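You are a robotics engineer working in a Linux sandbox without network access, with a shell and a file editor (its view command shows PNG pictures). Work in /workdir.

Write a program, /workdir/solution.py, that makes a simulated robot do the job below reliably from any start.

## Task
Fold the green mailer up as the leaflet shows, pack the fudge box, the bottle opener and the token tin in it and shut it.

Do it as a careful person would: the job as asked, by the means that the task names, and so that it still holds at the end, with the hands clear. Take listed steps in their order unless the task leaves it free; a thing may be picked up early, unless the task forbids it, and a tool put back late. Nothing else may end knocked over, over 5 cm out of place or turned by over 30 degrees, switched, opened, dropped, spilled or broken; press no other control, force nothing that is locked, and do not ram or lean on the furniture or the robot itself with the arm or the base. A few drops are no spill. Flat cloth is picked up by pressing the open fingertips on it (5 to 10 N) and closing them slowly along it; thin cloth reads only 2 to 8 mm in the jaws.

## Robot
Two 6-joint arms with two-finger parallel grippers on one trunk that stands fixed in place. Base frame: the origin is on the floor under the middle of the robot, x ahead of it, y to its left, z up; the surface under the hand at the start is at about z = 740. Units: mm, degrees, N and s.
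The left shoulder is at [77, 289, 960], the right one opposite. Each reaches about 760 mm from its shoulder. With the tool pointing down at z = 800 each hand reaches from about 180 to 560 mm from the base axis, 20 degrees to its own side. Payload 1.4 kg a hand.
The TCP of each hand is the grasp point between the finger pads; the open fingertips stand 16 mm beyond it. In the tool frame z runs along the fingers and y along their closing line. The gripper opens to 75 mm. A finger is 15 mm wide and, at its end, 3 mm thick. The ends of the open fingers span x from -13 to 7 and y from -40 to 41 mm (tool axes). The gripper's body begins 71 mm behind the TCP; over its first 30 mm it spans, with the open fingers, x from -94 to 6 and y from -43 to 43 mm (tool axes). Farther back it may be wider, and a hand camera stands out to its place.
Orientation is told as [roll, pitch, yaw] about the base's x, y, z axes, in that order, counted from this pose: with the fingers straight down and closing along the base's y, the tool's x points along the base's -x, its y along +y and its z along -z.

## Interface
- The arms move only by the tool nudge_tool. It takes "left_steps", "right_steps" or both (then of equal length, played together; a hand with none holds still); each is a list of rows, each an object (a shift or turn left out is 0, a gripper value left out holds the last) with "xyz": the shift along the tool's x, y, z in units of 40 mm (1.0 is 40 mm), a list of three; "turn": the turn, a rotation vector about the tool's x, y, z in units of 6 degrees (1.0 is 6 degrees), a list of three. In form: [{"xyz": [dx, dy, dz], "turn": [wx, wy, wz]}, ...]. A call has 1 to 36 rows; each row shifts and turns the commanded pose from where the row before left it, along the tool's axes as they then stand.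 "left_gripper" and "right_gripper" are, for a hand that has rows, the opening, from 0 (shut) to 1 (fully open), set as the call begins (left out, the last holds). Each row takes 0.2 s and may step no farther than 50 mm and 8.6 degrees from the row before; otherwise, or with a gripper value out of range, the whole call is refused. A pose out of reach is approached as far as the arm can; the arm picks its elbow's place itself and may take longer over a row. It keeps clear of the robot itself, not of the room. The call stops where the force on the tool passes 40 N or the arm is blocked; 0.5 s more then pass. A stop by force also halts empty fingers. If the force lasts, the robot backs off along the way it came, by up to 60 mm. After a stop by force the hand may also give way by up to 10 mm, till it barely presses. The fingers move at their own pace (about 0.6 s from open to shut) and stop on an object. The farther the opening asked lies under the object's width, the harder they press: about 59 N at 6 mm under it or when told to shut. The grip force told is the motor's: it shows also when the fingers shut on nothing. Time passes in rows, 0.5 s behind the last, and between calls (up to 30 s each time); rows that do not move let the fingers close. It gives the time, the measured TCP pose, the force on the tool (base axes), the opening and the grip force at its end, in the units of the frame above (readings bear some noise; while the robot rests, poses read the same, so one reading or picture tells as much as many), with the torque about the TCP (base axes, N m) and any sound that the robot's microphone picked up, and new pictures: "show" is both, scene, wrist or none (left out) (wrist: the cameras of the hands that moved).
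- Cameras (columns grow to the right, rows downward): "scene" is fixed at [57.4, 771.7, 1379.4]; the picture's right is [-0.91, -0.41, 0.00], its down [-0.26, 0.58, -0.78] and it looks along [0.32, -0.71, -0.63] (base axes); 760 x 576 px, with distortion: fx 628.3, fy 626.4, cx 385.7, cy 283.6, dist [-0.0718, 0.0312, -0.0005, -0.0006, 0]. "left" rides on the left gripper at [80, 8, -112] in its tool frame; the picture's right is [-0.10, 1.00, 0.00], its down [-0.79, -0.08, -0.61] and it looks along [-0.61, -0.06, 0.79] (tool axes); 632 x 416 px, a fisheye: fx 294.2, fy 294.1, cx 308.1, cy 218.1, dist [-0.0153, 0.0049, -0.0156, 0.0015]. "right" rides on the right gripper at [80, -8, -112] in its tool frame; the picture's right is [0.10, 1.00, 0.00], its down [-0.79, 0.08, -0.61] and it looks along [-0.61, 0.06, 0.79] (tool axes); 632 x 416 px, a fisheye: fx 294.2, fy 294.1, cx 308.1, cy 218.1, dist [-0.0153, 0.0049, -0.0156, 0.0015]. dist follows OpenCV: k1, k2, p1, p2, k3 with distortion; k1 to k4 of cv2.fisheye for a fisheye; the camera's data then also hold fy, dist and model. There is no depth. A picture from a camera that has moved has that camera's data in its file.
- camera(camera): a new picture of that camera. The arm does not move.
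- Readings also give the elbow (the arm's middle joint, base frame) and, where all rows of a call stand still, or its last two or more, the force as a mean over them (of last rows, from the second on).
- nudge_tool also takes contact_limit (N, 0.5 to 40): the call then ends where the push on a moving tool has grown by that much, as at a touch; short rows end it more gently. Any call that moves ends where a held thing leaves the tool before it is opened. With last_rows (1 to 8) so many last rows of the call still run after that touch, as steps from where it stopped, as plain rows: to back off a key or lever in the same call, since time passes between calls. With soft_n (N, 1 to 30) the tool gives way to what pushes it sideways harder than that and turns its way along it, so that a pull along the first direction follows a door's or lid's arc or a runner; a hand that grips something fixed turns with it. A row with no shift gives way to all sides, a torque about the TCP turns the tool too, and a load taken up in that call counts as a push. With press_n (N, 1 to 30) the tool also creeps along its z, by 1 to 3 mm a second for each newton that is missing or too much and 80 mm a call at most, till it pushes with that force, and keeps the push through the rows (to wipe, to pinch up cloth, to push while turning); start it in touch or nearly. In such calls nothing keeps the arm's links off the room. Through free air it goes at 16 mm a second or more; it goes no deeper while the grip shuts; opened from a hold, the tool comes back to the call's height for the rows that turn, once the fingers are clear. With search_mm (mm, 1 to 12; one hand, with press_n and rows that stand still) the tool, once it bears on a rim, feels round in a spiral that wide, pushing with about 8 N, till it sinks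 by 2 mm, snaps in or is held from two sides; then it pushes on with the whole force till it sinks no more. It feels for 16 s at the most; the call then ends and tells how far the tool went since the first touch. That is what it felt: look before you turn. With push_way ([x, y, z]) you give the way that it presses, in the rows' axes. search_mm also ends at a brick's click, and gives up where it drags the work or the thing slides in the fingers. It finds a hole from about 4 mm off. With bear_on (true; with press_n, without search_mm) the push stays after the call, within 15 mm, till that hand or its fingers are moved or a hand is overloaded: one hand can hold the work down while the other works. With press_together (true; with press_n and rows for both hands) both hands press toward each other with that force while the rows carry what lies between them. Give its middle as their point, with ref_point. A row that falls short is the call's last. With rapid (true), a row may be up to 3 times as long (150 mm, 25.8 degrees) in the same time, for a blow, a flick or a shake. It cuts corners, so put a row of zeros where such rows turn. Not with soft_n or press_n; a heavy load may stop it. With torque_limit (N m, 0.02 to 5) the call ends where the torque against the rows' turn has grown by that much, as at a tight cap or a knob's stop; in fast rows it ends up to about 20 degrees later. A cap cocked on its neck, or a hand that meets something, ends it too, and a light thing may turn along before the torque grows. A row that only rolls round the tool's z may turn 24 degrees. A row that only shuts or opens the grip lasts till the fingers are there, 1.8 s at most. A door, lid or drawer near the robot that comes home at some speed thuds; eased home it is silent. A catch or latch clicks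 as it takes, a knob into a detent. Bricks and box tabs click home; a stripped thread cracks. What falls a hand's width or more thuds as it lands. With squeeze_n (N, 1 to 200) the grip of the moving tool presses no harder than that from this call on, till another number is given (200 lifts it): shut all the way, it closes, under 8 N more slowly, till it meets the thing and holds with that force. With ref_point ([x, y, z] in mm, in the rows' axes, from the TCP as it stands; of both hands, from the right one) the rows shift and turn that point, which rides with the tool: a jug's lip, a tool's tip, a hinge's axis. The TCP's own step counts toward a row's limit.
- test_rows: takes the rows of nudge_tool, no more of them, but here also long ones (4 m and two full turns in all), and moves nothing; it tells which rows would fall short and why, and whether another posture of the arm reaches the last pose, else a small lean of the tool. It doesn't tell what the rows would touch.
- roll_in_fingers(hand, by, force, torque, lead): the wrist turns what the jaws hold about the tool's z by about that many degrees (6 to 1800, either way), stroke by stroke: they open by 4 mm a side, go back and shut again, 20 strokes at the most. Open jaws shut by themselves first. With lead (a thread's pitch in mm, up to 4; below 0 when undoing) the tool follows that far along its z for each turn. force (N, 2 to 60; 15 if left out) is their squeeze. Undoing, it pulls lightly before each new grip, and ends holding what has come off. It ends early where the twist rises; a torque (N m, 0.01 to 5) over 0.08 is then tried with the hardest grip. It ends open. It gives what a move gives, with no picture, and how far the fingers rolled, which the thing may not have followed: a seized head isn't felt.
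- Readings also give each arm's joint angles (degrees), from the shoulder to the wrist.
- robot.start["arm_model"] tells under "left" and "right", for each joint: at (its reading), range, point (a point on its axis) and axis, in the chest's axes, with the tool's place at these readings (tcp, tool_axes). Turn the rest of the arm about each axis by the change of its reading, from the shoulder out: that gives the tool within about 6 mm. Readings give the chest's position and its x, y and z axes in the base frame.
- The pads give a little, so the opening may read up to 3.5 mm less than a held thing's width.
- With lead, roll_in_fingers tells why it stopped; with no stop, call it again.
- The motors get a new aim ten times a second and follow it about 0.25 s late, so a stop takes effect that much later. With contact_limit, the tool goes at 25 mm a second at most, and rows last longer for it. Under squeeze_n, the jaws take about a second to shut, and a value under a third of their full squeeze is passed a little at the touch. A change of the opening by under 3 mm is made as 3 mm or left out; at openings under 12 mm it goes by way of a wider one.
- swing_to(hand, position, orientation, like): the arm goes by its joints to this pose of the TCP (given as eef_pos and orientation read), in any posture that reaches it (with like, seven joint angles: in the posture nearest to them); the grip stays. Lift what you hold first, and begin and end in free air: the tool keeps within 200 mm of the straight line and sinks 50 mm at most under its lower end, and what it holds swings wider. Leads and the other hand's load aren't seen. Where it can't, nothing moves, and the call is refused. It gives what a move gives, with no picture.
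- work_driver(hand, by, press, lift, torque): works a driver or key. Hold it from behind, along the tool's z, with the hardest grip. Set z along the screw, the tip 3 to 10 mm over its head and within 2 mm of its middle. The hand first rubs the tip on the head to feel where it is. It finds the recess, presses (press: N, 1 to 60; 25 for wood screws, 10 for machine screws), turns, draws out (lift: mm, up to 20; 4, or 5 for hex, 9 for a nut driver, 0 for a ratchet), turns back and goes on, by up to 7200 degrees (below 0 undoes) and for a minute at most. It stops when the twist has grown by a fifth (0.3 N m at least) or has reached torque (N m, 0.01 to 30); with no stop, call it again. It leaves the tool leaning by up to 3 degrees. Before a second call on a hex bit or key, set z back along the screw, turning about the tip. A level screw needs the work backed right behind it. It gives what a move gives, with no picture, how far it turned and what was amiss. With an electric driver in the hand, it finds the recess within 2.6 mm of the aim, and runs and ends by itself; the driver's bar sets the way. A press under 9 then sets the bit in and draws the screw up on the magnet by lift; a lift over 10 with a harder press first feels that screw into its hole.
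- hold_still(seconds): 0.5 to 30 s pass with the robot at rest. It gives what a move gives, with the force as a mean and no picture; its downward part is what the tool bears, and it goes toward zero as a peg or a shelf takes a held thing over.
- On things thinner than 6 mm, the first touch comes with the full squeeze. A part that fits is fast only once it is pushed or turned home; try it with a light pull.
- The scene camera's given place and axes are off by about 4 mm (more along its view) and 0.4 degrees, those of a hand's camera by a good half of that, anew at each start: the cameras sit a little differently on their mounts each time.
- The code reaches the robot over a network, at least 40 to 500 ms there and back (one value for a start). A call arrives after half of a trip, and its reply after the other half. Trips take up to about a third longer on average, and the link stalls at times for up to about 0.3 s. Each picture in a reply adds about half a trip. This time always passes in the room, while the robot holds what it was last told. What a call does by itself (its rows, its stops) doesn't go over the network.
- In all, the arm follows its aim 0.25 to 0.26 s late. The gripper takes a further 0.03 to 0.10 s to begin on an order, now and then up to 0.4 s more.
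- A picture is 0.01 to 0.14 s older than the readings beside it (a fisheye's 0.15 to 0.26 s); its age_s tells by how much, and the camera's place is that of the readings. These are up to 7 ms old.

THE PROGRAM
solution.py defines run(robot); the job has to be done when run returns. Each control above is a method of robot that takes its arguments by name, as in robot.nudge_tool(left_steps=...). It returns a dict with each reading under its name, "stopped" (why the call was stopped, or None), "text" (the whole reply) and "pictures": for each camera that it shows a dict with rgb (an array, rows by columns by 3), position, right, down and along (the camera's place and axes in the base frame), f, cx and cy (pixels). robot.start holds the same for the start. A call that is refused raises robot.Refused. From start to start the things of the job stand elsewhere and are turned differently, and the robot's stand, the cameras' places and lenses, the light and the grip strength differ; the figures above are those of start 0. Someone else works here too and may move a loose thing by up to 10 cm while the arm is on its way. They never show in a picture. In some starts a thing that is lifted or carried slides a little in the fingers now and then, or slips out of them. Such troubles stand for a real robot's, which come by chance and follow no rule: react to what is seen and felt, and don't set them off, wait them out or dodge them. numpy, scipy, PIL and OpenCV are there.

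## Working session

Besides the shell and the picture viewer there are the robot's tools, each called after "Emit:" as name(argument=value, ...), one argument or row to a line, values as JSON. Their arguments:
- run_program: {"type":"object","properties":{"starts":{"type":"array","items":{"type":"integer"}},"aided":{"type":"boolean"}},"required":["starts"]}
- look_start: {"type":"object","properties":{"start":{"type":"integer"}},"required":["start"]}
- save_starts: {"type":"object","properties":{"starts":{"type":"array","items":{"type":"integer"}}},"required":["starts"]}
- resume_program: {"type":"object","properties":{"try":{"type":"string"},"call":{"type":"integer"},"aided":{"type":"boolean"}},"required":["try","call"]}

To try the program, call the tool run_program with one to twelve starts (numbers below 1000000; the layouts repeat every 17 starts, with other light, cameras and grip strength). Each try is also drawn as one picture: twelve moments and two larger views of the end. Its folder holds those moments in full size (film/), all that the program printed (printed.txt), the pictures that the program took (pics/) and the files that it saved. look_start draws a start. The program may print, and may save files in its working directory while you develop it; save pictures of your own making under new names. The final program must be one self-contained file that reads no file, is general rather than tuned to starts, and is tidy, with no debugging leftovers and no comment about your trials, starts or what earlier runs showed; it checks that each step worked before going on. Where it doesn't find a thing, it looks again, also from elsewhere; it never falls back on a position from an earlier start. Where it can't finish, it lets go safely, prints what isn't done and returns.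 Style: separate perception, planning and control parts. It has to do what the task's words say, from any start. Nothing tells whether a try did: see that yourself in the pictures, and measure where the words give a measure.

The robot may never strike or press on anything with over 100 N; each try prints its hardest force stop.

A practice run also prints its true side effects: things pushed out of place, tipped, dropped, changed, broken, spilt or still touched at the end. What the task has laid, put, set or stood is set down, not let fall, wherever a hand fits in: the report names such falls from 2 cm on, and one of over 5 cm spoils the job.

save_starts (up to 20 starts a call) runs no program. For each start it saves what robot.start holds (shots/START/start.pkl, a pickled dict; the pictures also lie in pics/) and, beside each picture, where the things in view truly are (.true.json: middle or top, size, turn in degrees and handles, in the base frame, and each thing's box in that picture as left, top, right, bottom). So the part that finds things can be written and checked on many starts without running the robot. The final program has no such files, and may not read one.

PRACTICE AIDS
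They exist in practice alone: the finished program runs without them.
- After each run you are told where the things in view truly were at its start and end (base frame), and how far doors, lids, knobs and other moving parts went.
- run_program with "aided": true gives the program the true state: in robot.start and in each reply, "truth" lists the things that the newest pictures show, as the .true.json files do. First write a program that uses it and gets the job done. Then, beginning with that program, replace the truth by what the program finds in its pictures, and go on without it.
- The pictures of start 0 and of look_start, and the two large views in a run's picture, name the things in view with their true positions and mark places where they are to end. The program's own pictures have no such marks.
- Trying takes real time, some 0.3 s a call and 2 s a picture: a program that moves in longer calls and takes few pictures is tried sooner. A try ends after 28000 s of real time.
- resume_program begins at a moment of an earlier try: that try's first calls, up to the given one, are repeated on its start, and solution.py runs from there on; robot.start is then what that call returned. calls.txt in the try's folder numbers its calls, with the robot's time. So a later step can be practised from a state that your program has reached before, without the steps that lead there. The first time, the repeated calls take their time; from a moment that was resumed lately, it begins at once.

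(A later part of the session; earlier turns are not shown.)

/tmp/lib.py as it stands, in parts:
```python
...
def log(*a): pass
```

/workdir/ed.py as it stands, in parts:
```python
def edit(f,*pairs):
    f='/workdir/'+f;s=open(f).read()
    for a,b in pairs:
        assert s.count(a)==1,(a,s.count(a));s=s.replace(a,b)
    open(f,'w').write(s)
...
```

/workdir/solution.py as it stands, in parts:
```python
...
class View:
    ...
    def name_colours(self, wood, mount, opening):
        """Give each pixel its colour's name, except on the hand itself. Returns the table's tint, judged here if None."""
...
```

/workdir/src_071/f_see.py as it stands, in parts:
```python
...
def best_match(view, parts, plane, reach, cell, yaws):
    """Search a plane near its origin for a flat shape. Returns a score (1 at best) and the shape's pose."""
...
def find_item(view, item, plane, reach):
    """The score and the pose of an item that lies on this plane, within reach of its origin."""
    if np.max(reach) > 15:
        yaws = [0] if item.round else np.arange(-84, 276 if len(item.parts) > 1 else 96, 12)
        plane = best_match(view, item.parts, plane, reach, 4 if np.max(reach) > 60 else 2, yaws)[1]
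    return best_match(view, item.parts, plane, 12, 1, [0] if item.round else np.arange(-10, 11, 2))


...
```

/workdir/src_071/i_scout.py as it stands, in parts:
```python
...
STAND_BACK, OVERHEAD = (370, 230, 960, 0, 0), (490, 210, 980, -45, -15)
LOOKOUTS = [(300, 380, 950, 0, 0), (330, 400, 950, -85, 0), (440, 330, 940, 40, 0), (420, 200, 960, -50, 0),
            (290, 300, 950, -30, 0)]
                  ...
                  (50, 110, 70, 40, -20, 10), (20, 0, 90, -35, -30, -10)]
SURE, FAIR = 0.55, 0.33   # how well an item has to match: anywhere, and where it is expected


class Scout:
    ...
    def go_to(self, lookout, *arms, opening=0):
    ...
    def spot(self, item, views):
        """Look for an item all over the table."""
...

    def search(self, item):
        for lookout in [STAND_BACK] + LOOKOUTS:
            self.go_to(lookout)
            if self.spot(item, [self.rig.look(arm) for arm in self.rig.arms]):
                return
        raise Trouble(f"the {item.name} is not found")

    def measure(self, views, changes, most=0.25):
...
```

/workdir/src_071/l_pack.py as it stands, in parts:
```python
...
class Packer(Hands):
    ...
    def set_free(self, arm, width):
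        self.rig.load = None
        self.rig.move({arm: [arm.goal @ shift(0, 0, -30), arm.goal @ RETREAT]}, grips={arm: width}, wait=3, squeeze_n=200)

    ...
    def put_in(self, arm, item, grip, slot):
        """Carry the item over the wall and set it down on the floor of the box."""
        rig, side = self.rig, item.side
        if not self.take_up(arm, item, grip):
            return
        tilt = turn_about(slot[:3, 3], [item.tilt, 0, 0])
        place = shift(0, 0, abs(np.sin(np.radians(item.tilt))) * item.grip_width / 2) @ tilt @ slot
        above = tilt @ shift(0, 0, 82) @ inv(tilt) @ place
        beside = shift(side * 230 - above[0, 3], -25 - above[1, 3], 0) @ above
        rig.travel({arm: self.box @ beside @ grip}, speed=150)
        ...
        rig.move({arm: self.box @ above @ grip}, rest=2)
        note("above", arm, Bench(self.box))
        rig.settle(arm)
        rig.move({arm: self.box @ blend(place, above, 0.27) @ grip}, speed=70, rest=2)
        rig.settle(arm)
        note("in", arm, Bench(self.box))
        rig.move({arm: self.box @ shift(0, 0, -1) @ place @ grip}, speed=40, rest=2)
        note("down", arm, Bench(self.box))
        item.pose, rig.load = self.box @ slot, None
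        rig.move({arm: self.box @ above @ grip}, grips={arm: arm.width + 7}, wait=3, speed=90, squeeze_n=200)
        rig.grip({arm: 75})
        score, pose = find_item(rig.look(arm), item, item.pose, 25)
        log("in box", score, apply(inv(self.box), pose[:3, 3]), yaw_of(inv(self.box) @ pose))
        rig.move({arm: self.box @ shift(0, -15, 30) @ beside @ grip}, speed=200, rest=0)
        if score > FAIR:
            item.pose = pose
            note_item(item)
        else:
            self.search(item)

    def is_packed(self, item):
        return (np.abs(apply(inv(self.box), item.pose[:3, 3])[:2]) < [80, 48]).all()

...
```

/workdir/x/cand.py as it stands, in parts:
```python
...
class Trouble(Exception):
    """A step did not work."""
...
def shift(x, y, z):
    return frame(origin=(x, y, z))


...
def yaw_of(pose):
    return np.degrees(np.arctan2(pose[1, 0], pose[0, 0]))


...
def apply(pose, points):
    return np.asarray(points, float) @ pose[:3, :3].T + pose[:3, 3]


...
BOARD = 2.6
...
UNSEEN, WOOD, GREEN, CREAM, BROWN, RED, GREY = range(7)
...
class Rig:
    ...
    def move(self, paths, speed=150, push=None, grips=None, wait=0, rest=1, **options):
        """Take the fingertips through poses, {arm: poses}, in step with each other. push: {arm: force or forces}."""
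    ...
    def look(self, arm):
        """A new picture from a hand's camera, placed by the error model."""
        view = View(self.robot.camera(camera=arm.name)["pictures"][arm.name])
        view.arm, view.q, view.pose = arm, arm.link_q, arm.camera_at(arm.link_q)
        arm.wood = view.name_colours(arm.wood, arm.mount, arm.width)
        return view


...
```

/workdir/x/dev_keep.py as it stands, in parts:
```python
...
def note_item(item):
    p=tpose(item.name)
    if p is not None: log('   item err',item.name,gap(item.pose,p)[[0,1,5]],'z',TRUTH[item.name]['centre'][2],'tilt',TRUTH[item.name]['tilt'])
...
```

```bash
cd /workdir && cat x/inside.py && python3 x/inside.py 071
```

```text
import sys,glob,os,json,cv2,numpy as np
tiles=[]
for d in sorted(glob.glob(f'runs/{sys.argv[1]}_start*')):
    P=sorted(glob.glob(d+'/pics/*.json'),key=lambda f:int(os.path.basename(f).split('_')[0]))
    P=[p for p in P if 'scene' not in p]
    # the last single look from low over the box, before the closing stages
    cand=[]
    for p in P:
        J=json.load(open(p));pos=np.array(J['position']);al=np.array(J['along'])
        cand.append((p,pos,al))
    # the in-box look: camera within 130 mm of the box's middle line and below z=1000, in the last third of the run
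    N=len(cand);pick=[c for c in cand[N//2:] if abs(c[1][1])<150 and 330<c[1][0]<560 and c[1][2]<1000 and c[2][2]<-0.5]
    k=int(sys.argv[2]) if len(sys.argv)>2 else -1
    print(d,[(os.path.basename(c[0])[:-5],np.round(c[1]).astype(int).tolist()) for c in pick])
    im=cv2.imread(pick[k][0][:-5]+'.png');im=cv2.resize(im,(474,312));cv2.putText(im,d.split('start')[1],(5,25),0,0.9,(0,255,255),2);tiles.append(im)
while len(tiles)%3: tiles.append(tiles[0]*0)
cv2.imwrite('x/inside.png',np.vstack([np.hstack(tiles[i:i+3]) for i in range(0,len(tiles),3)]))
runs/071_start245 [('438_left', [390, 116, 968]), ('478_right', [398, -54, 962]), ('506_right', [380, -129, 960])]
runs/071_start246 [('456_left', [398, 115, 954]), ('486_right', [412, -73, 960]), ('515_right', [394, -142, 961])]
runs/071_start248 [('453_left', [395, 126, 957]), ('511_right', [412, -58, 960]), ('540_right', [394, -137, 957])]
runs/071_start249 [('521_left', [406, 122, 963]), ('550_right', [404, -72, 961]), ('597_right', [388, -130, 960])]
runs/071_start250 [('496_left', [410, 114, 962]), ('525_right', [412, -54, 961]), ('570_right', [397, -134, 962])]
runs/071_start251 [('465_left', [402, 115, 962]), ('492_right', [413, -54, 965]), ('540_right', [392, -133, 966])]
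runs/071_start253 [('495_left', [403, 121, 958]), ('525_right', [431, -59, 960]), ('553_right', [411, -120, 963])]
runs/071_start254 [('533_left', [408, 111, 964]), ('606_right', [439, -69, 960]), ('633_right', [418, -133, 962])]
runs/071_start255 [('558_left', [400, 122, 954]), ('584_right', [400, -61, 960]), ('627_right', [383, -127, 960])]
runs/071_start259 [('461_left', [403, 115, 960]), ('490_right', [411, -64, 965]), ('536_right', [389, -132, 967])]
runs/071_start271 [('492_left', [400, 109, 964]), ('550_right', [430, -70, 962]), ('580_right', [413, -133, 964])]
runs/071_start272 [('489_left', [404, 125, 953]), ('518_right', [406, -63, 960]), ('561_right', [384, -122, 963])]
```

View /workdir/x/inside.png

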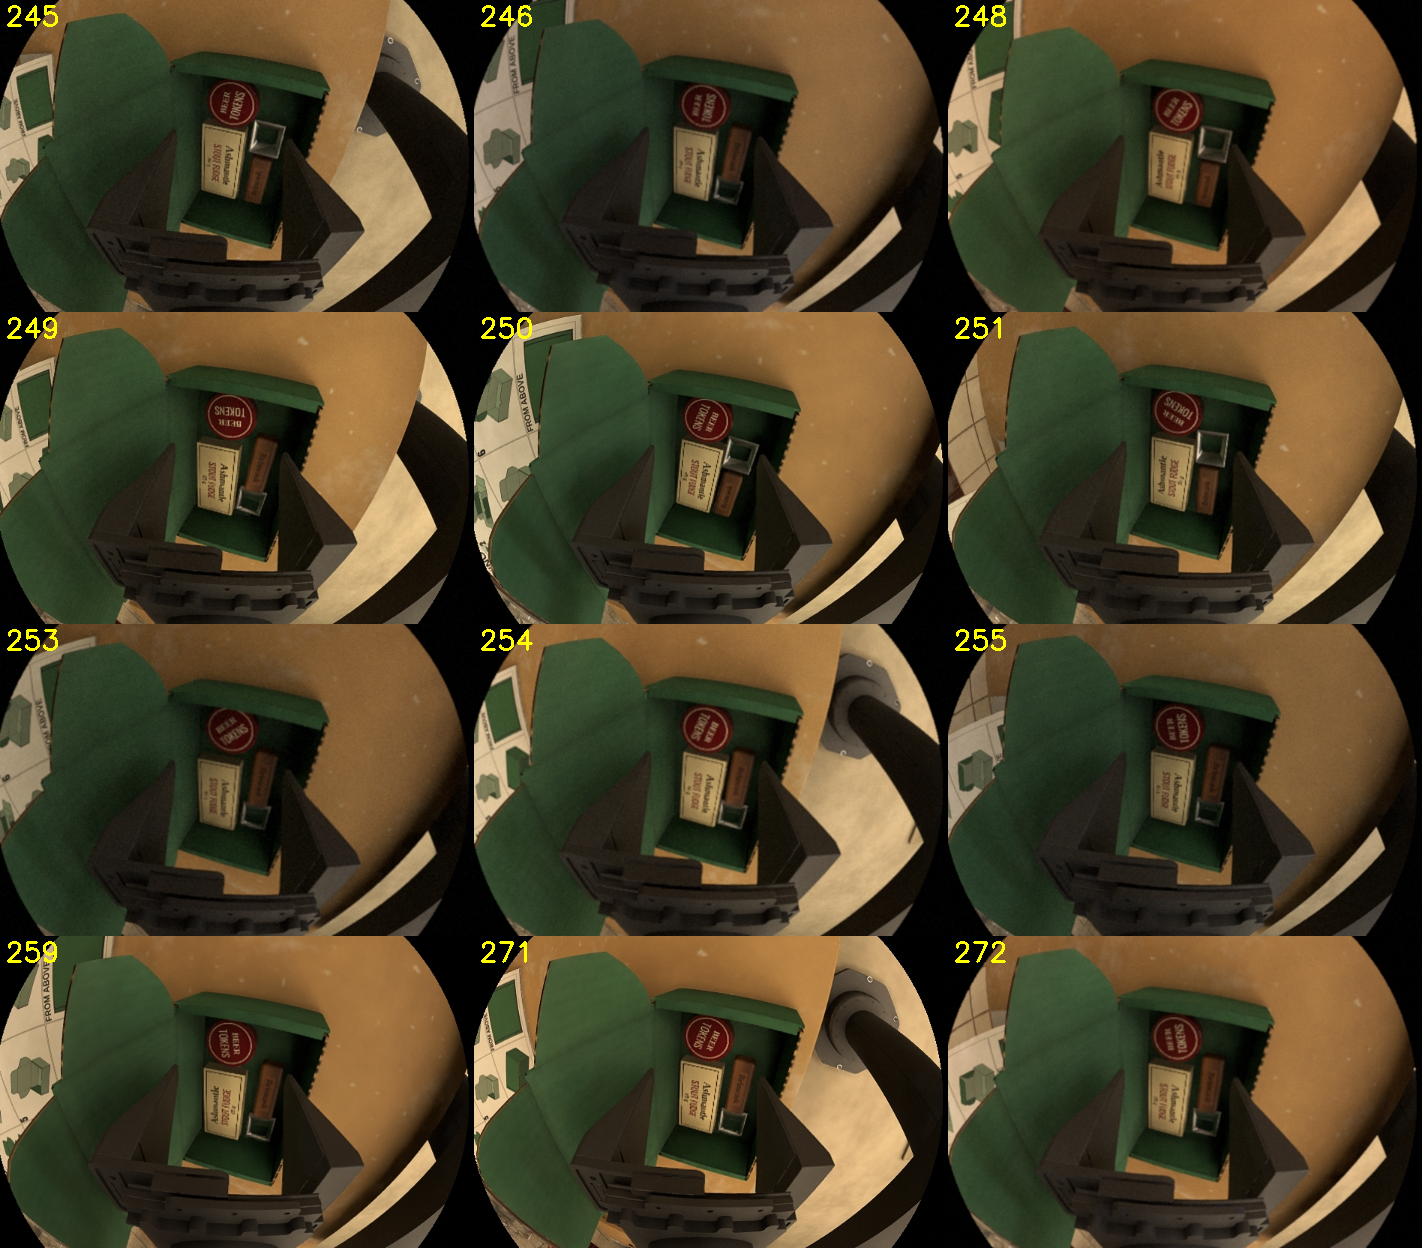

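```bash
cd /workdir && python3 - <<'E'
import cv2,numpy as np
T=[cv2.imread(f'runs/071_start{s}/pics/{n}_right.png') for s,n in((249,550),(250,525),(251,492),(245,478))]
cv2.imwrite('x/op.png',np.vstack([np.hstack(T[:2]),np.hstack(T[2:])]))
E
cat src/e_cam.py; sed -n '/^def find_item/,/^class \|^def [a-eg-z]/p' src/f_see.py; grep -n "^def \|^class " src/f_see.py
```

```text
# ======================================================================
# Perception: cameras and colours
# ======================================================================

# colour, then log(red / green) and log(green / blue) beyond those of the table
PALETTE = np.array([[WOOD, 0, 0], [WOOD, .06, .18], [WOOD, .12, .36], [WOOD, -.04, -.11], [GREEN, -.6, -.12],
                    [CREAM, -.17, -.15], [BROWN, .23, .08], [BROWN, .16, -.08], [RED, .6, -.3], [RED, .25, -.35],
                    [GREY, -.13, -.28], [GREY, -.25, -.42], [GREY, -.35, -.3]])
FINGER = np.array([[8, -1, 17], [-14, -1, 17], [8, 4, 17], [8, 23, -44], [8, -1, -71], [8, 23, -71], [-90, -1, -53],
                   [-90, 23, -53]])
PALM = np.array([[x, y, z] for x in (-96, 8) for y in (-62, 62) for z in (-69, -112)])
FINGER_CORNERS = np.array([[6.5, -39, 15], [6.5, 39, 15]])


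class View:
    """A picture from a hand's camera; pose is the camera's frame (right, down, along)."""

    def __init__(self, picture):
        self.rgb = np.asarray(picture["rgb"], np.float32)
        self.focal = np.array([picture["f"], picture.get("fy", picture["f"])])
        self.centre = np.array([picture["cx"], picture["cy"]])
        self.dist = np.array(picture.get("dist", np.zeros(4)), float)
        axes = Rotation.from_matrix(np.array([picture[k] for k in ("right", "down", "along")]).T).as_matrix()
        self.pose = frame(axes, picture["position"])
        self.colours = self.greenness = None

    def project(self, points, pose=None):
        """The pixels of points, and which of them are in the picture."""
        pose = self.pose if pose is None else pose
        x, y, z = np.moveaxis((np.asarray(points, float) - pose[..., None, :3, 3]) @ pose[..., :3, :3], -1, 0)
        k, r = self.dist, np.hypot(x, y) + 1e-9
        angle = np.arctan2(r, z)
        a = np.minimum(angle, 1.3) ** 2
        scale = angle * (1 + a * (k[0] + a * (k[1] + a * (k[2] + a * k[3])))) / r
        uv = np.stack([x * scale, y * scale], -1) * self.focal + self.centre
        return uv, (angle < 1.05) & np.all((uv > 2) & (uv < np.array(self.rgb.shape[1::-1]) - 3), -1)

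    def colours_at(self, points):
        uv, seen = self.project(points)
        return sample(self.colours, uv, cv2.INTER_NEAREST) * seen

    def name_colours(self, wood, mount, opening):
        """Give each pixel its colour's name, except on the hand itself. Returns the table's tint, judged here if None."""
        logs = np.log(cv2.GaussianBlur(self.rgb, (0, 0), 1) + 3)
        tint = logs[..., :2] - logs[..., 1:]
        clear = np.uint8(logs.max(-1) > 2.9)
        for part in (PALM, FINGER + [0, opening / 2, 0], (FINGER + [0, opening / 2, 0]) * [1, -1, 1]):
            points = np.linspace(part[:, None], part, 6).reshape(-1, 3)
            hull = cv2.convexHull(np.int32(self.project(points, mount)[0]))
            cv2.polylines(cv2.fillConvexPoly(clear, hull, 0), [hull], True, 0, 5)
        if wood is None:
            wood = np.median(tint[(tint > [0.2, 0.45]).all(-1) & (logs[..., 1] > 3.5) & (clear > 0)], 0)
        tint -= wood
        nearest = (tint @ np.float32(PALETTE[:, 1:].T) - np.float32((PALETTE[:, 1:] ** 2).sum(1) / 2)).argmax(-1)
        self.colours, self.greenness = np.uint8(PALETTE[:, 0])[nearest] * clear, -tint[..., 0]
        return wood


def sample(image, uv, how=cv2.INTER_LINEAR):
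    uv = np.float32(uv)
    return cv2.remap(image, uv[..., 0], uv[..., 1], how).reshape(uv.shape[:-1] + image.shape[2:])


def finger_tips(view, mount):
    """Pixels of the two open fingertips, near where the camera's nominal mount puts them; None if unclear."""
    found = []
    for side in (-1, 1):
        tip, inside = view.project([FINGER_CORNERS[(side + 1) // 2], [-6, side * 39, -14]], mount)[0]
        corner = np.round(tip).astype(int) - 30
        patch = cv2.GaussianBlur(view.rgb[corner[1]:corner[1] + 90, corner[0]:corner[0] + 60], (0, 0), 0.6)
        u, v = np.round(inside).astype(int) - corner
        finger = np.median(patch[v - 3:v + 4, u - 3:u + 4].reshape(-1, 3), 0)
        around = patch[12:18, 18:42].reshape(-1, 3)
        contrast = np.median(around, 0) - finger
        share = (patch - finger) @ contrast / (contrast @ contrast + 1e-6)
        if np.linalg.norm(contrast) < 20 or share[12:18, 18:42].std() > 0.15:
            return None
        labels = ndimage.label(ndimage.binary_opening(share < 0.5, np.ones((2, 2))))[0]
        rows, cols = np.nonzero((labels == labels[v, u]) & (labels > 0))
        if not len(rows):
            return None
        near = rows < rows.min() + 4
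        seen = corner + [cols[near].mean(), rows[near].mean() - 2]
        if np.linalg.norm(seen - tip) > 14:
            return None
        found.append(seen)
    return np.array(found)
def find_item(view, item, plane, reach):
    """The score and the pose of an item that lies on this plane, within reach of its origin."""
    if np.max(reach) > 15:
        yaws = [0] if item.round else np.arange(-84, 276 if len(item.parts) > 1 else 96, 12)
        plane = best_match(view, item.parts, plane, reach, 4 if np.max(reach) > 60 else 2, yaws)[1]
    return best_match(view, item.parts, plane, 12, 1, [0] if item.round else np.arange(-10, 11, 2))


class Table:
7:def best_match(view, parts, plane, reach, cell, yaws):
35:def find_item(view, item, plane, reach):
43:class Table:
62:def rim_edges(view, camera, reach):
79:def fit_camera_to_blank(view, camera):
97:def sight_blank(view, expected=None):
122:def mailer_poses(states):
129:class Silhouette:
166:def place_points(poses, panels, points):
171:def mismatch(silhouettes, state):
177:def fit_mailer(silhouettes, expected, spread, bounds):
192:def measure_mailer(views, box, angles, changes, most):
225:def calibrate(arms, blank):
247:def fit_mount(view, nominal, tips):
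```

View /workdir/x/op.png

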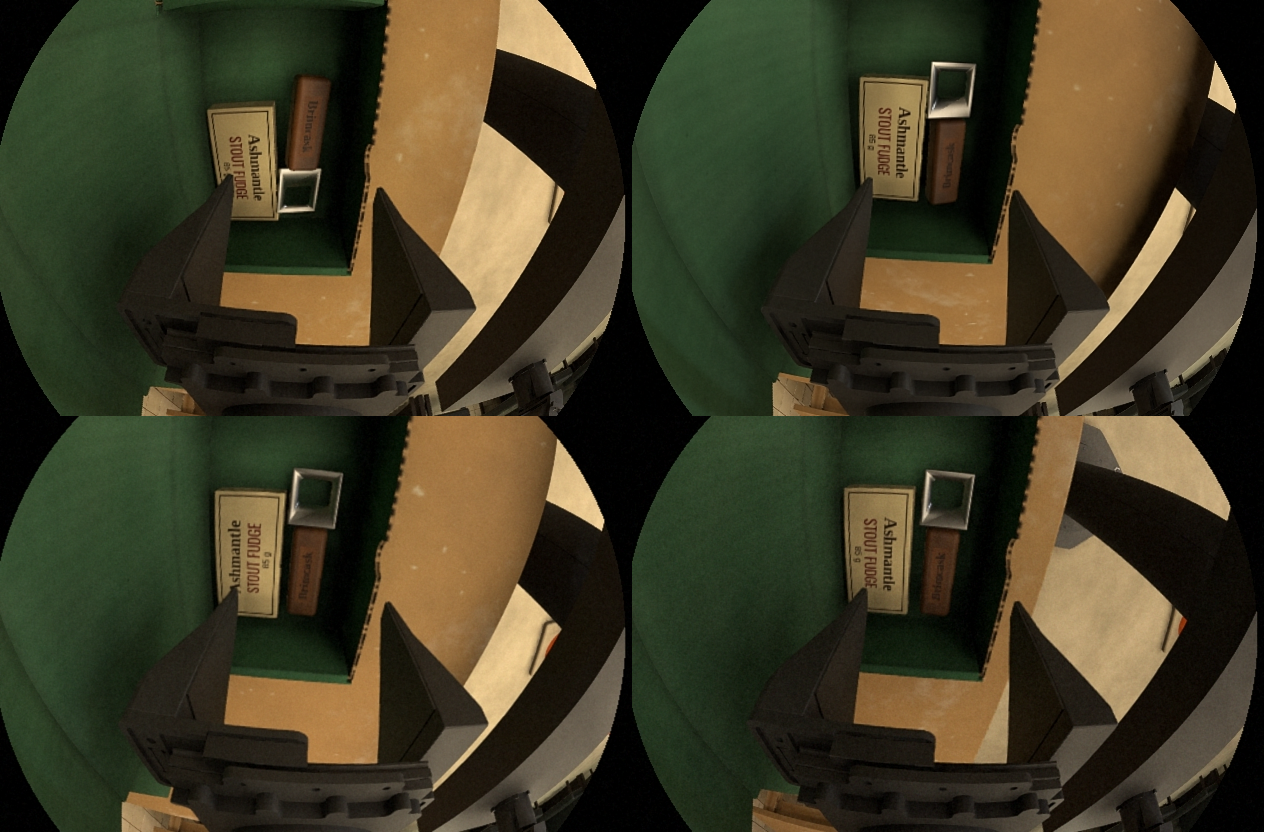

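```bash
cd /workdir && sed -n 1,34p src/f_see.py; cat > x/inbox.py <<'E'
"""scores of the in-box check, from the saved pictures"""
import sys,glob,os,json,cv2,runpy,numpy as np
g=runpy.run_path(sys.argv[1])['run'].__globals__
View,inv=g['View'],g['inv']
def load(p):
    J=json.load(open(p));J['rgb']=cv2.imread(p[:-5]+'.png')[...,::-1];return View(J)
def mount(side):
    r=np.array([-0.10*side,1,0]);d=np.array([-.79,-.08*side,-.61]);a=np.array([-.61,-.06*side,.79])
    return g['frame'](g['Rotation'].from_matrix(np.array([r,d,a]).T).as_matrix(),[80,8*side,-112])
CASES=[]
for d in sorted(sum((glob.glob(f'runs/{r}_start*') for r in sys.argv[2].split(',')),[])):
    P=[p for p in sorted(glob.glob(d+'/pics/*.json'),key=lambda f:int(os.path.basename(f).split('_')[0])) if 'scene' not in p]
    C=[(p,np.array(J['position']),np.array(J['along'])) for p in P for J in [json.load(open(p))]]
    pick=[c[0] for c in C[len(C)//2:] if abs(c[1][1])<150 and 330<c[1][0]<560 and c[1][2]<1000 and c[2][2]<-0.5]
    if len(pick)!=3: print(d,'skip',len(pick));continue
    wood={}
    for h,s in(('left',1),('right',-1)):
        first=[p for p in P if h in os.path.basename(p) and not os.path.basename(p).startswith('000')][0];wood[h]=load(first).name_colours(None,mount(s),75)
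    row=[]
    for p,it in zip(pick,g['things_to_pack']()):
        h='left' if 'left' in os.path.basename(p) else 'right';v=load(p);m=mount(1 if h=='left' else -1);v.name_colours(wood[h],m,75)
        row.append((v,it,wood[h]))
    CASES.append((d,row))
if __name__=='__main__':
    T=[]
    for d,row in CASES:
        out=[]
        for v,it,w in row:
            s,p=g['find_item'](v,it,g['flat_pose'](415,0,0,742.6),90);out.append(f'{s:.2f} {p[0,3]:.0f} {p[1,3]:.0f} {g["yaw_of"](p):.0f}')
        print(d[5:],' | '.join(out))
        v=row[1][0];pal=np.uint8([[0,0,0],[60,130,200],[40,120,40],[170,230,240],[20,40,110],[0,0,255],[160,160,160]])
        t=pal[v.colours][30:250,190:390].copy();cv2.putText(t,d[-3:],(3,20),0,0.7,(0,255,255),2);T.append(t)
    while len(T)%8: T.append(T[0]*0)
    cv2.imwrite('x/op.png',np.vstack([np.hstack(T[i:i+8]) for i in range(0,len(T),8)]))
E
time python3 x/inbox.py solution.py 069,071
```

```text
# ======================================================================
# Perception: the table, the things on it and the mailer
# ======================================================================

def best_match(view, parts, plane, reach, cell, yaws):
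    """Search a plane near its origin for a flat shape. Returns a score (1 at best) and the shape's pose."""
    height, band = parts[0].top, int(7 / cell) + 1
    half = int((max(np.linalg.norm(o, axis=1).max() for part in parts for o in part.outlines) + 25) / cell) + band
    nx, ny = np.int32(np.broadcast_to(reach, 2) / cell) + half
    y, x = np.mgrid[-ny:ny + 1, -nx:nx + 1] * cell
    colours = view.colours_at(apply(plane, np.dstack([x, y, np.full(x.shape, height)])))
    own = [np.float32(np.where(colours == UNSEEN, 0.3, np.isin(colours, part.colours))) for part in parts]
    foreign = np.maximum(own[0], 0.6 * np.float32(~np.isin(colours, [UNSEEN, WOOD, GREEN])))
    eye = apply(inv(plane), view.pose[:3, 3]) if np.max(reach) < 60 else 1e6 * UP
    best = -1, plane
    for yaw in yaws:
        masks = np.zeros((len(parts), 2 * half + 1, 2 * half + 1), np.uint8)
        for mask, part in zip(masks, parts):
            for outline in part.outlines:
                corners = np.asarray(outline) @ rot(yaw * UP)[:2, :2].T - eye[:2]
                corners = np.vstack([eye[:2] + corners * (eye[2] - height) / (eye[2] - z) for z in (part.bottom, part.top)])
                cv2.fillConvexPoly(mask, cv2.convexHull(np.int32((corners / cell + half) * 8)), 1, shift=3)
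        whole = masks.max(0)
        ring = cv2.dilate(whole, cv2.getStructuringElement(cv2.MORPH_ELLIPSE, (2 * band + 1,) * 2)) - whole
        score = sum(weight * cv2.matchTemplate(image, np.float32(mask / mask.sum()), cv2.TM_CCORR)
                    for weight, image, mask in zip([part.weight for part in parts] + [-1], own + [foreign], [*masks, ring]))
        if score.max() > best[0]:
            row, column = np.unravel_index(score.argmax(), score.shape)
            best = score.max(), plane @ flat_pose((column + half - nx) * cell, (row + half - ny) * cell, yaw, 0)
    return best


069_start233 0.76 446 30 88 | 0.55 396 30 -86 | 0.75 445 -33 0
069_start234 0.78 438 18 88 | 0.58 394 12 -92 | 0.75 434 -56 0
069_start236 0.71 451 5 -90 | 0.44 415 33 98 | 0.73 464 -32 0
069_start237 0.50 468 -5 -92 | 0.49 418 9 94 | 0.72 457 -61 0
069_start239 0.82 438 25 88 | 0.48 396 32 -92 | 0.66 439 -40 0
069_start240 0.64 455 16 84 | 0.51 407 38 -88 | 0.70 453 -30 0
069_start241 0.79 432 58 88 | 0.54 376 22 -96 | 0.69 419 -46 0
069_start242 0.73 455 19 -90 | 0.39 421 27 74 | 0.72 460 -38 0
069_start243 0.83 441 33 -88 | 0.55 399 32 -90 | 0.72 443 -32 0
069_start244 0.76 451 19 90 | 0.53 398 27 -88 | 0.69 448 -33 0
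069_start247 0.79 429 7 88 | 0.46 394 2 92 | 0.70 434 -67 0
069_start269 0.77 418 26 -90 | 0.42 377 4 90 | 0.75 421 -70 0
071_start245 0.70 438 35 88 | 0.49 387 21 -90 | 0.69 429 -46 0
071_start246 0.80 437 8 -88 | 0.35 402 16 94 | 0.70 447 -51 0
071_start248 0.81 442 23 -88 | 0.54 394 26 -88 | 0.67 443 -39 0
071_start249 0.70 446 24 84 | 0.24 406 8 -20 | 0.75 438 -52 0
071_start250 0.79 451 27 88 | 0.24 408 38 -68 | 0.70 450 -36 0
071_start251 0.81 444 20 88 | 0.46 406 14 -88 | 0.70 451 -56 0
071_start253 0.62 458 18 -88 | 0.39 418 41 100 | 0.69 461 -23 0
071_start254 0.47 466 -6 88 | 0.35 434 11 74 | 0.75 463 -58 0
071_start255 0.80 449 22 -88 | 0.39 403 40 94 | 0.71 453 -22 0
071_start259 0.77 452 19 90 | 0.45 406 30 90 | 0.76 459 -36 0
071_start271 0.45 466 -10 -88 | 0.53 413 14 90 | 0.76 456 -56 0
071_start272 0.68 456 30 -90 | 0.40 408 45 88 | 0.71 459 -18 0
real	0m15.525s
user	0m14.046s
sys	0m1.299s
```

View /workdir/x/op.png

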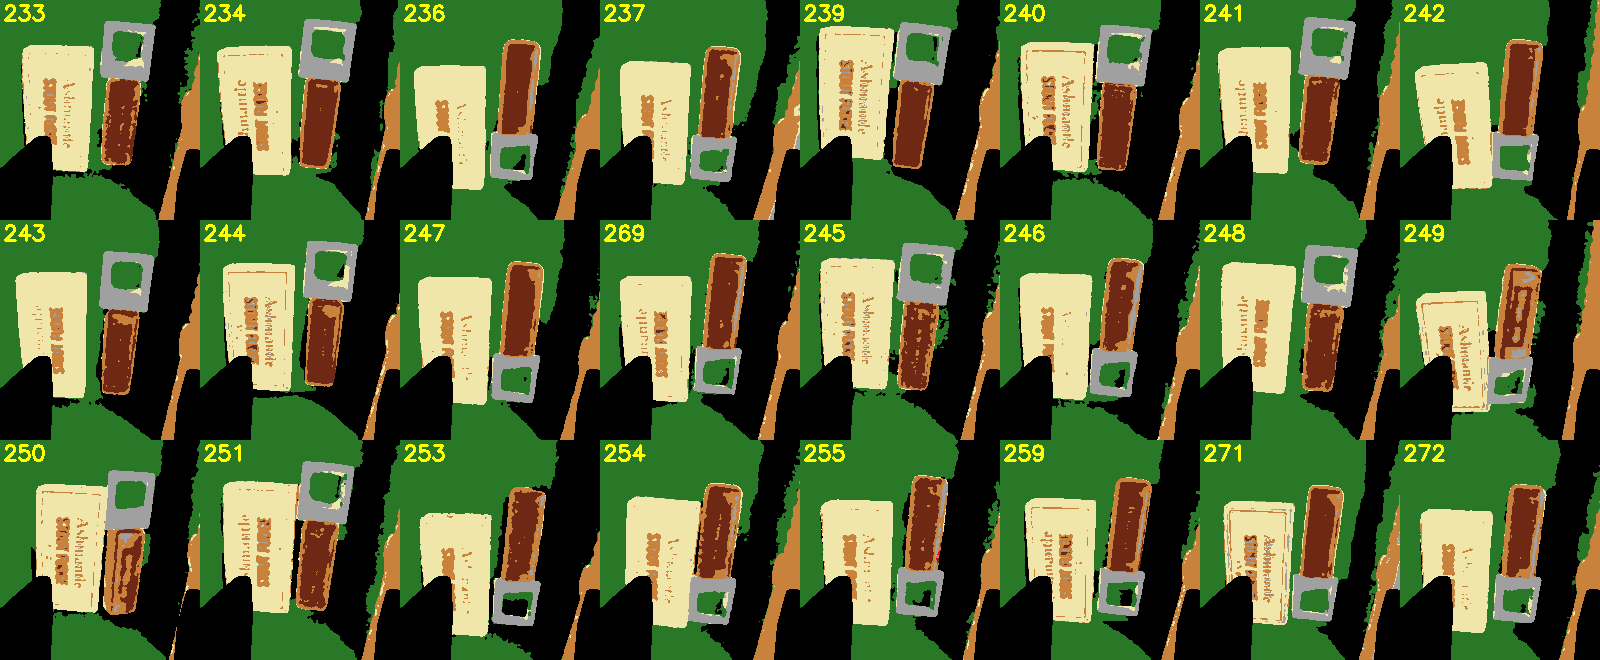

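```bash
cd /workdir && python3 - <<'E'
from ed import edit
edit('src/f_see.py',('''def find_item(view, item, plane, reach):
    """The score and the pose of an item that lies on this plane, within reach of its origin."""
    if np.max(reach) > 15:
        yaws = [0] if item.round else np.arange(-84, 276 if len(item.parts) > 1 else 96, 12)
        plane = best_match(view, item.parts, plane, reach, 4 if np.max(reach) > 60 else 2, yaws)[1]
    return best_match(view, item.parts, plane, 12, 1, [0] if item.round else np.arange(-10, 11, 2))
''','''def find_item(view, item, plane, reach, parts=None):
    """The score and the pose of an item that lies on this plane, within reach of its origin."""
    parts = parts or item.parts
    if np.max(reach) > 15:
        yaws = [0] if item.round else np.arange(-84, 276 if len(parts) > 1 else 96, 12)
        plane = best_match(view, parts, plane, reach, 4 if np.max(reach) > 60 else 2, yaws)[1]
    return best_match(view, parts, plane, 12, 1, [0] if item.round else np.arange(-10, 11, 2))


def find_in_box(view, item, box):
    """The same on the floor of the box. No table shows there, so what is tinted like it belongs to a thing."""
    parts = [part._replace(colours=part.colours + [WOOD]) for part in item.parts]
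    return find_item(view, item, box @ shift(0, 0, BOARD), (66, 32), parts)
'''))
E
./tidy.py x/cand.py && cat > x/inbox2.py <<'E'
import sys,glob,os,json,cv2,runpy,numpy as np
from multiprocessing import Pool
g=runpy.run_path(sys.argv[1])['run'].__globals__
View,inv=g['View'],g['inv']
def load(p):
    J=json.load(open(p));J['rgb']=cv2.imread(p[:-5]+'.png')[...,::-1];return View(J)
def mount(side):
    r=np.array([-0.10*side,1,0]);d=np.array([-.79,-.08*side,-.61]);a=np.array([-.61,-.06*side,.79])
    return g['frame'](g['Rotation'].from_matrix(np.array([r,d,a]).T).as_matrix(),[80,8*side,-112])
num=lambda f:int(os.path.basename(f).split('_')[0])
def one(d):
    P=[p for p in sorted(glob.glob(d+'/pics/*.json'),key=num) if 'scene' not in p]
    C=[(p,np.array(J['position']),np.array(J['along'])) for p in P for J in [json.load(open(p))]]
    pick=[c[0] for c in C[len(C)//2:] if abs(c[1][1])<150 and 330<c[1][0]<560 and c[1][2]<1000 and c[2][2]<-0.5]
    if len(pick)!=3: return []
    wood={};I=g['things_to_pack']();out=[]
    for h,s in(('left',1),('right',-1)):
        first=[p for p in P if h in os.path.basename(p) and num(p)>0][0];wood[h]=load(first).name_colours(None,mount(s),75)
    for k,p0 in enumerate(pick):
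        far=[c[0] for c in C if num(c[0])>num(p0) and c[1][2]>1050][:2]
        for p in [p0]+far:
            h='left' if 'left' in os.path.basename(p) else 'right';v=load(p);v.name_colours(wood[h],mount(1 if h=='left' else -1),75 if p==p0 else 0)
            s,f=g['find_item'](v,I[0],g['flat_pose'](435,20,0,742.6),80)
            box=g['flat_pose'](f[0,3]-23,f[1,3]-28,-90)
            for i,it in enumerate(I):
                s,q=g['find_in_box'](v,it,box);s0=g['find_item'](v,it,box@g['shift'](0,0,2.6),(66,32))[0]
                out.append((d[5:],k,'close' if p==p0 else h,i,i<=k,s,s0,(inv(box)@q)[:2,3]))
    return out
if __name__=='__main__':
    D=sorted(sum((glob.glob(f'runs/{r}_start*') for r in sys.argv[2].split(',')),[]))
    with Pool(2) as P: O=sum(P.map(one,D),[])
    for i in range(3):
        for k in range(3):
            for w in('close','left','right'):
                S=np.array([o[5:7] for o in O if o[1]==k and o[2]==w and o[3]==i]);X=np.array([o[7] for o in O if o[1]==k and o[2]==w and o[3]==i])
                print('item',i,'after',k,f'{w:5}','IN ' if i<=k else 'out',len(S),'new',np.round(np.percentile(S[:,0],[0,50,100]),2),'old',np.round(np.percentile(S[:,1],[0,50,100]),2),'at',np.round(X.min(0)),np.round(X.max(0)))
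E
time python3 x/inbox2.py x/cand.py 069,070,071,066
```

```text
unused def find_in_box
2036 lines; over 130 columns: 0 max 128
item 0 after 0 close IN  37 new [0.58 0.88 0.94] old [0.46 0.77 0.82] at [-36.  22.] [-26.  26.]
item 0 after 0 left  IN  37 new [0.63 0.73 0.82] old [0.51 0.64 0.73] at [-39.  22.] [-23.  24.]
item 0 after 0 right IN  37 new [0.55 0.8  0.9 ] old [0.39 0.71 0.82] at [-29.  20.] [-5. 31.]
item 0 after 1 close IN  37 new [0.53 0.65 0.81] old [0.43 0.58 0.71] at [-29.  22.] [-27.  24.]
item 0 after 1 left  IN  37 new [0.58 0.64 0.78] old [0.45 0.58 0.7 ] at [-37.  22.] [-22.  25.]
item 0 after 1 right IN  37 new [0.52 0.67 0.87] old [0.42 0.63 0.8 ] at [-66.   7.] [-27.  25.]
item 0 after 2 close IN  37 new [0.49 0.67 0.85] old [0.37 0.61 0.76] at [-30.  23.] [-22.  25.]
item 0 after 2 left  IN  37 new [0.48 0.57 0.7 ] old [0.35 0.51 0.62] at [-28.  22.] [-23.  25.]
item 0 after 2 right IN  37 new [0.51 0.62 0.76] old [0.49 0.58 0.68] at [-29.  22.] [-23.  25.]
item 1 after 0 close out 37 new [0.17 0.23 0.27] old [0.18 0.23 0.26] at [-63.  -9.] [20. 40.]
item 1 after 0 left  out 37 new [0.19 0.25 0.28] old [0.17 0.21 0.23] at [-41.  10.] [-5. 40.]
item 1 after 0 right out 37 new [0.15 0.19 0.24] old [0.18 0.2  0.21] at [-61.  11.] [60. 40.]
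item 1 after 1 close IN  37 new [0.49 0.58 0.67] old [0.24 0.46 0.57] at [-36. -29.] [ -4. -18.]
item 1 after 1 left  IN  37 new [0.43 0.56 0.69] old [0.18 0.43 0.49] at [-33. -30.] [ -5. -19.]
item 1 after 1 right IN  37 new [0.27 0.49 0.6 ] old [0.26 0.38 0.5 ] at [-40. -31.] [ -3. -16.]
item 1 after 2 close IN  37 new [0.46 0.58 0.64] old [0.35 0.44 0.53] at [-36. -34.] [  9. -19.]
item 1 after 2 left  IN  37 new [0.4  0.5  0.64] old [0.29 0.39 0.47] at [-32. -31.] [ -5. -19.]
item 1 after 2 right IN  37 new [0.39 0.46 0.56] old [0.29 0.36 0.45] at [-27. -32.] [ -3. -18.]
item 2 after 0 close out 37 new [0.   0.03 0.07] old [0.   0.03 0.13] at [ 34. -44.] [76. 44.]
item 2 after 0 left  out 37 new [-0.02  0.    0.01] old [0. 0. 0.] at [ 59. -27.] [76. 44.]
item 2 after 0 right out 37 new [-0.04 -0.02  0.  ] old [-0.04 -0.01  0.  ] at [ 55. -31.] [76. 44.]
item 2 after 1 close out 37 new [0.21 0.29 0.34] old [0.11 0.22 0.32] at [-67. -38.] [ 28. -22.]
item 2 after 1 left  out 37 new [0.18 0.23 0.3 ] old [0.04 0.13 0.24] at [-46. -32.] [ 19. -17.]
item 2 after 1 right out 37 new [0.   0.22 0.31] old [0.   0.13 0.18] at [-60. -37.] [43. 13.]
item 2 after 2 close IN  37 new [0.31 0.65 0.77] old [0.22 0.7  0.76] at [ 37. -41.] [76. 24.]
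item 2 after 2 left  IN  37 new [0.56 0.66 0.73] old [0.57 0.65 0.76] at [50.  6.] [65. 31.]
item 2 after 2 right IN  37 new [0.42 0.5  0.59] old [0.38 0.5  0.6 ] at [46. 10.] [64. 26.]
real	1m43.814s
user	3m5.928s
sys	0m2.332s
```

```bash
cd /workdir && python3 - <<'E'
from ed import edit
edit('src/i_scout.py',('''SURE, FAIR = 0.55, 0.33   # how well an item has to match: anywhere, and where it is expected
''','''SURE, INSIDE, FAIR = 0.55, 0.4, 0.33   # how well an item has to match: anywhere, in the box, and where it is expected
'''),
('''    def search(self, item):
        for lookout in [STAND_BACK] + LOOKOUTS:
            self.go_to(lookout)
            if self.spot(item, [self.rig.look(arm) for arm in self.rig.arms]):
                return
        raise Trouble(f"the {item.name} is not found")
''','''    def spot_inside(self, item, views):
        """Look for an item in the box."""
        score, pose = max((find_in_box(view, item, self.box) for view in views), key=lambda match: match[0])
        log("in box", item.name, score, apply(inv(self.box), pose[:3, 3]), yaw_of(inv(self.box) @ pose))
        if score > INSIDE:
            item.pose = pose
        return score > INSIDE

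    def search(self, item):
        """Look for an item from all the lookouts: on the table, and at last in the box."""
        views = []
        for lookout in [STAND_BACK] + LOOKOUTS:
            self.go_to(lookout)
            views += [self.rig.look(arm) for arm in self.rig.arms]
            if self.spot(item, views[-2:]):
                return
        if not self.spot_inside(item, views):
            raise Trouble(f"the {item.name} is not found")
'''))
edit('src/l_pack.py',('''        item.pose, rig.load = self.box @ slot, None
''','''        rig.load = None
'''),
('''        score, pose = find_item(rig.look(arm), item, item.pose, 25)
        log("in box", score, apply(inv(self.box), pose[:3, 3]), yaw_of(inv(self.box) @ pose))
        rig.move({arm: self.box @ shift(0, -15, 30) @ beside @ grip}, speed=200, rest=0)
        if score > FAIR:
            item.pose = pose
            note_item(item)
        else:
            self.search(item)
''','''        seen = self.spot_inside(item, [rig.look(arm)])
        rig.move({arm: self.box @ shift(0, -15, 30) @ beside @ grip}, speed=200, rest=0)
        if not seen:
            self.search(item)
'''),
('''"""Carry the item over the wall and set it down on the floor of the box."""''','''"""Carry the item over the wall, set it down on the floor of the box and see that it lies there."""'''))
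E
./tidy.py x/cand.py && diff solution.py x/cand.py; cat > x/inbox3.py <<'E'
import sys;sys.path.insert(0,'x')
from inbox2 import *
D=sorted(sum((glob.glob(f'runs/{r}_start*') for r in sys.argv[2].split(',')),[]))
with Pool(2) as P: O=sum(P.map(one,D),[])
for o in O:
    if o[4] and o[3]==o[1] and o[2]=='close' and o[5]<0.55: print(o)
E
time python3 x/inbox3.py x/cand.py 069,070,071,066
```

```text
2045 lines; over 130 columns: 0 max 128
485c485
< def find_item(view, item, plane, reach):
---
> def find_item(view, item, plane, reach, parts=None):
486a487
>     parts = parts or item.parts
488,490c489,497
<         yaws = [0] if item.round else np.arange(-84, 276 if len(item.parts) > 1 else 96, 12)
<         plane = best_match(view, item.parts, plane, reach, 4 if np.max(reach) > 60 else 2, yaws)[1]
<     return best_match(view, item.parts, plane, 12, 1, [0] if item.round else np.arange(-10, 11, 2))
---
>         yaws = [0] if item.round else np.arange(-84, 276 if len(parts) > 1 else 96, 12)
>         plane = best_match(view, parts, plane, reach, 4 if np.max(reach) > 60 else 2, yaws)[1]
>     return best_match(view, parts, plane, 12, 1, [0] if item.round else np.arange(-10, 11, 2))
> 
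> 
> def find_in_box(view, item, box):
>     """The same on the floor of the box. No table shows there, so what is tinted like it belongs to a thing."""
>     parts = [part._replace(colours=part.colours + [WOOD]) for part in item.parts]
>     return find_item(view, item, box @ shift(0, 0, BOARD), (66, 32), parts)
1128c1135
< SURE, FAIR = 0.55, 0.33   # how well an item has to match: anywhere, and where it is expected
---
> SURE, INSIDE, FAIR = 0.55, 0.4, 0.33   # how well an item has to match: anywhere, in the box, and where it is expected
1216a1224,1230
>     def spot_inside(self, item, views):
>         """Look for an item in the box."""
>         score, pose = max((find_in_box(view, item, self.box) for view in views), key=lambda match: match[0])
>         if score > INSIDE:
>             item.pose = pose
>         return score > INSIDE
> 
1217a1232,1233
>         """Look for an item from all the lookouts: on the table, and at last in the box."""
>         views = []
1220c1236,1237
<             if self.spot(item, [self.rig.look(arm) for arm in self.rig.arms]):
---
>             views += [self.rig.look(arm) for arm in self.rig.arms]
>             if self.spot(item, views[-2:]):
1222c1239,1240
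<         raise Trouble(f"the {item.name} is not found")
---
>         if not self.spot_inside(item, views):
>             raise Trouble(f"the {item.name} is not found")
1735c1753
<         """Carry the item over the wall and set it down on the floor of the box."""
---
>         """Carry the item over the wall, set it down on the floor of the box and see that it lies there."""
1755c1773
<         item.pose, rig.load = self.box @ slot, None
---
>         rig.load = None
1758c1776
<         score, pose = find_item(rig.look(arm), item, item.pose, 25)
---
>         seen = self.spot_inside(item, [rig.look(arm)])
1760,1762c1778
<         if score > FAIR:
<             item.pose = pose
<         else:
---
>         if not seen:
('066_start225', 1, 'close', 1, True, np.float32(0.49961114), np.float32(0.40117615), array([-12., -24.]))
('066_start226', 1, 'close', 1, True, np.float32(0.54582673), np.float32(0.4543122), array([-19., -24.]))
('066_start238', 2, 'close', 2, True, np.float32(0.32183024), np.float32(0.25347164), array([ 39., -40.]))
('069_start236', 2, 'close', 2, True, np.float32(0.34297192), np.float32(0.72228175), array([ 37., -34.]))
('069_start242', 1, 'close', 1, True, np.float32(0.5220878), np.float32(0.40822625), array([-17., -25.]))
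('070_start238', 1, 'close', 1, True, np.float32(0.5246668), np.float32(0.42819667), array([-17., -26.]))
('071_start246', 1, 'close', 1, True, np.float32(0.5278927), np.float32(0.35558417), array([-19., -23.]))
('071_start249', 1, 'close', 1, True, np.float32(0.5299473), np.float32(0.23541798), array([ -4.47014048, -23.47308789]))
('071_start250', 1, 'close', 1, True, np.float32(0.4946376), np.float32(0.2407068), array([-36., -19.]))
('071_start251', 1, 'close', 1, True, np.float32(0.54383314), np.float32(0.46034586), array([-19., -23.]))
('071_start253', 1, 'close', 1, True, np.float32(0.5481905), np.float32(0.39213732), array([ -5.9562952 , -24.41582338]))
('071_start254', 1, 'close', 1, True, np.float32(0.493937), np.float32(0.3431871), array([-20., -18.]))
('071_start255', 1, 'close', 1, True, np.float32(0.54312277), np.float32(0.3977887), array([ -7., -28.]))
('071_start255', 2, 'close', 2, True, np.float32(0.31167233), np.float32(0.7180501), array([ 40., -39.]))
('071_start272', 2, 'close', 2, True, np.float32(0.30805022), np.float32(0.22022092), array([ 41., -41.]))
real	1m24.415s
user	2m31.906s
sys	0m2.043s
```

```bash
cd /workdir && python3 - <<'E'
from ed import edit
edit('src/f_see.py',('''    return find_item(view, item, box @ shift(0, 0, BOARD), (66, 32), parts)
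''','''    matches = [find_item(view, item, box @ shift(x, 0, BOARD), (22, 28), parts) for x in (-44, 0, 44)]
    return max(matches, key=lambda match: match[0])
'''))
E
./tidy.py x/cand.py && sed -i "s/;s0=g\['find_item'\](v,it,box@g\['shift'\](0,0,2.6),(66,32))\[0\]/;s0=0/" x/inbox2.py && time python3 x/inbox2.py x/cand.py 069,070,071,066 | sed 's/old \[0. 0. 0.\]//'
```

```text
2046 lines; over 130 columns: 0 max 128
item 0 after 0 close IN  37 new [0.58 0.88 0.94]  at [-34.  22.] [-26.  26.]
item 0 after 0 left  IN  37 new [0.62 0.73 0.82]  at [-38.  22.] [-18.  24.]
item 0 after 0 right IN  37 new [0.55 0.8  0.9 ]  at [-29.  20.] [-5. 35.]
item 0 after 1 close IN  37 new [0.53 0.65 0.81]  at [-29.  21.] [-27.  24.]
item 0 after 1 left  IN  37 new [0.57 0.64 0.79]  at [-37.  22.] [-20.  25.]
item 0 after 1 right IN  37 new [0.52 0.66 0.88]  at [-66.   8.] [-27.  25.]
item 0 after 2 close IN  37 new [0.49 0.67 0.85]  at [-30.  22.] [-22.  25.]
item 0 after 2 left  IN  37 new [0.47 0.57 0.7 ]  at [-28.  23.] [-23.  25.]
item 0 after 2 right IN  37 new [0.51 0.62 0.77]  at [-29.  22.] [-23.  25.]
item 1 after 0 close out 37 new [0.2  0.23 0.25]  at [-67.  -9.] [15. 41.]
item 1 after 0 left  out 37 new [0.19 0.23 0.27]  at [-40.  10.] [-6. 41.]
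item 1 after 0 right out 37 new [0.16 0.19 0.24]  at [-64.  11.] [43. 41.]
item 1 after 1 close IN  37 new [0.49 0.58 0.67]  at [-39. -29.] [ -1. -18.]
item 1 after 1 left  IN  37 new [0.43 0.55 0.69]  at [-33. -30.] [ -5. -19.]
item 1 after 1 right IN  37 new [0.27 0.49 0.6 ]  at [-44. -30.] [ -3. -16.]
item 1 after 2 close IN  37 new [0.46 0.58 0.65]  at [-34. -34.] [ 10. -19.]
item 1 after 2 left  IN  37 new [0.4  0.49 0.64]  at [-31. -31.] [ -4. -19.]
item 1 after 2 right IN  37 new [0.39 0.46 0.56]  at [-29. -31.] [ -3. -18.]
item 2 after 0 close out 37 new [0.   0.04 0.07]  at [ 10. -40.] [78. 33.]
item 2 after 0 left  out 37 new [0.   0.   0.02]  at [ 63. -21.] [78. 36.]
item 2 after 0 right out 37 new [-0.04 -0.02  0.  ]  at [ 55. -29.] [78. 40.]
item 2 after 1 close out 37 new [0.21 0.29 0.34]  at [-76. -38.] [ 27. -22.]
item 2 after 1 left  out 37 new [0.18 0.23 0.3 ]  at [-45. -32.] [ 19. -18.]
item 2 after 1 right out 37 new [0.   0.22 0.31]  at [-60. -37.] [42. 18.]
item 2 after 2 close IN  37 new [0.6  0.66 0.77]  at [48.  6.] [78. 24.]
item 2 after 2 left  IN  37 new [0.56 0.66 0.73]  at [50.  6.] [65. 31.]
item 2 after 2 right IN  37 new [0.42 0.5  0.59]  at [46. 10.] [64. 26.]
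real	2m20.764s
user	4m15.609s
sys	0m2.194s
```

```bash
cd /workdir && python3 - <<'E'
from ed import edit
edit('src/l_pack.py',('< [80, 48]).all()','< [90, 55]).all()'))
E
./tidy.py && cp solution.py solution_072.py && rm -rf src_072 && cp -r src src_072 && python3 dry.py 0 | head -6 | cut -c1-200
```

```text
2046 lines; over 130 columns: 0 max 128
Stopped: it did not work to pack the fudge box. Not done: pack the fudge box, pack the bottle opener, pack the token tin, crease the lid, fold the wings, crease the tuck, tuck the lid in, shut the lid
dry ok 484 calls 1148 s
put_in:move({arm: box @ above @ grip}, grips={arm: arm. => left lid:finger=7
```

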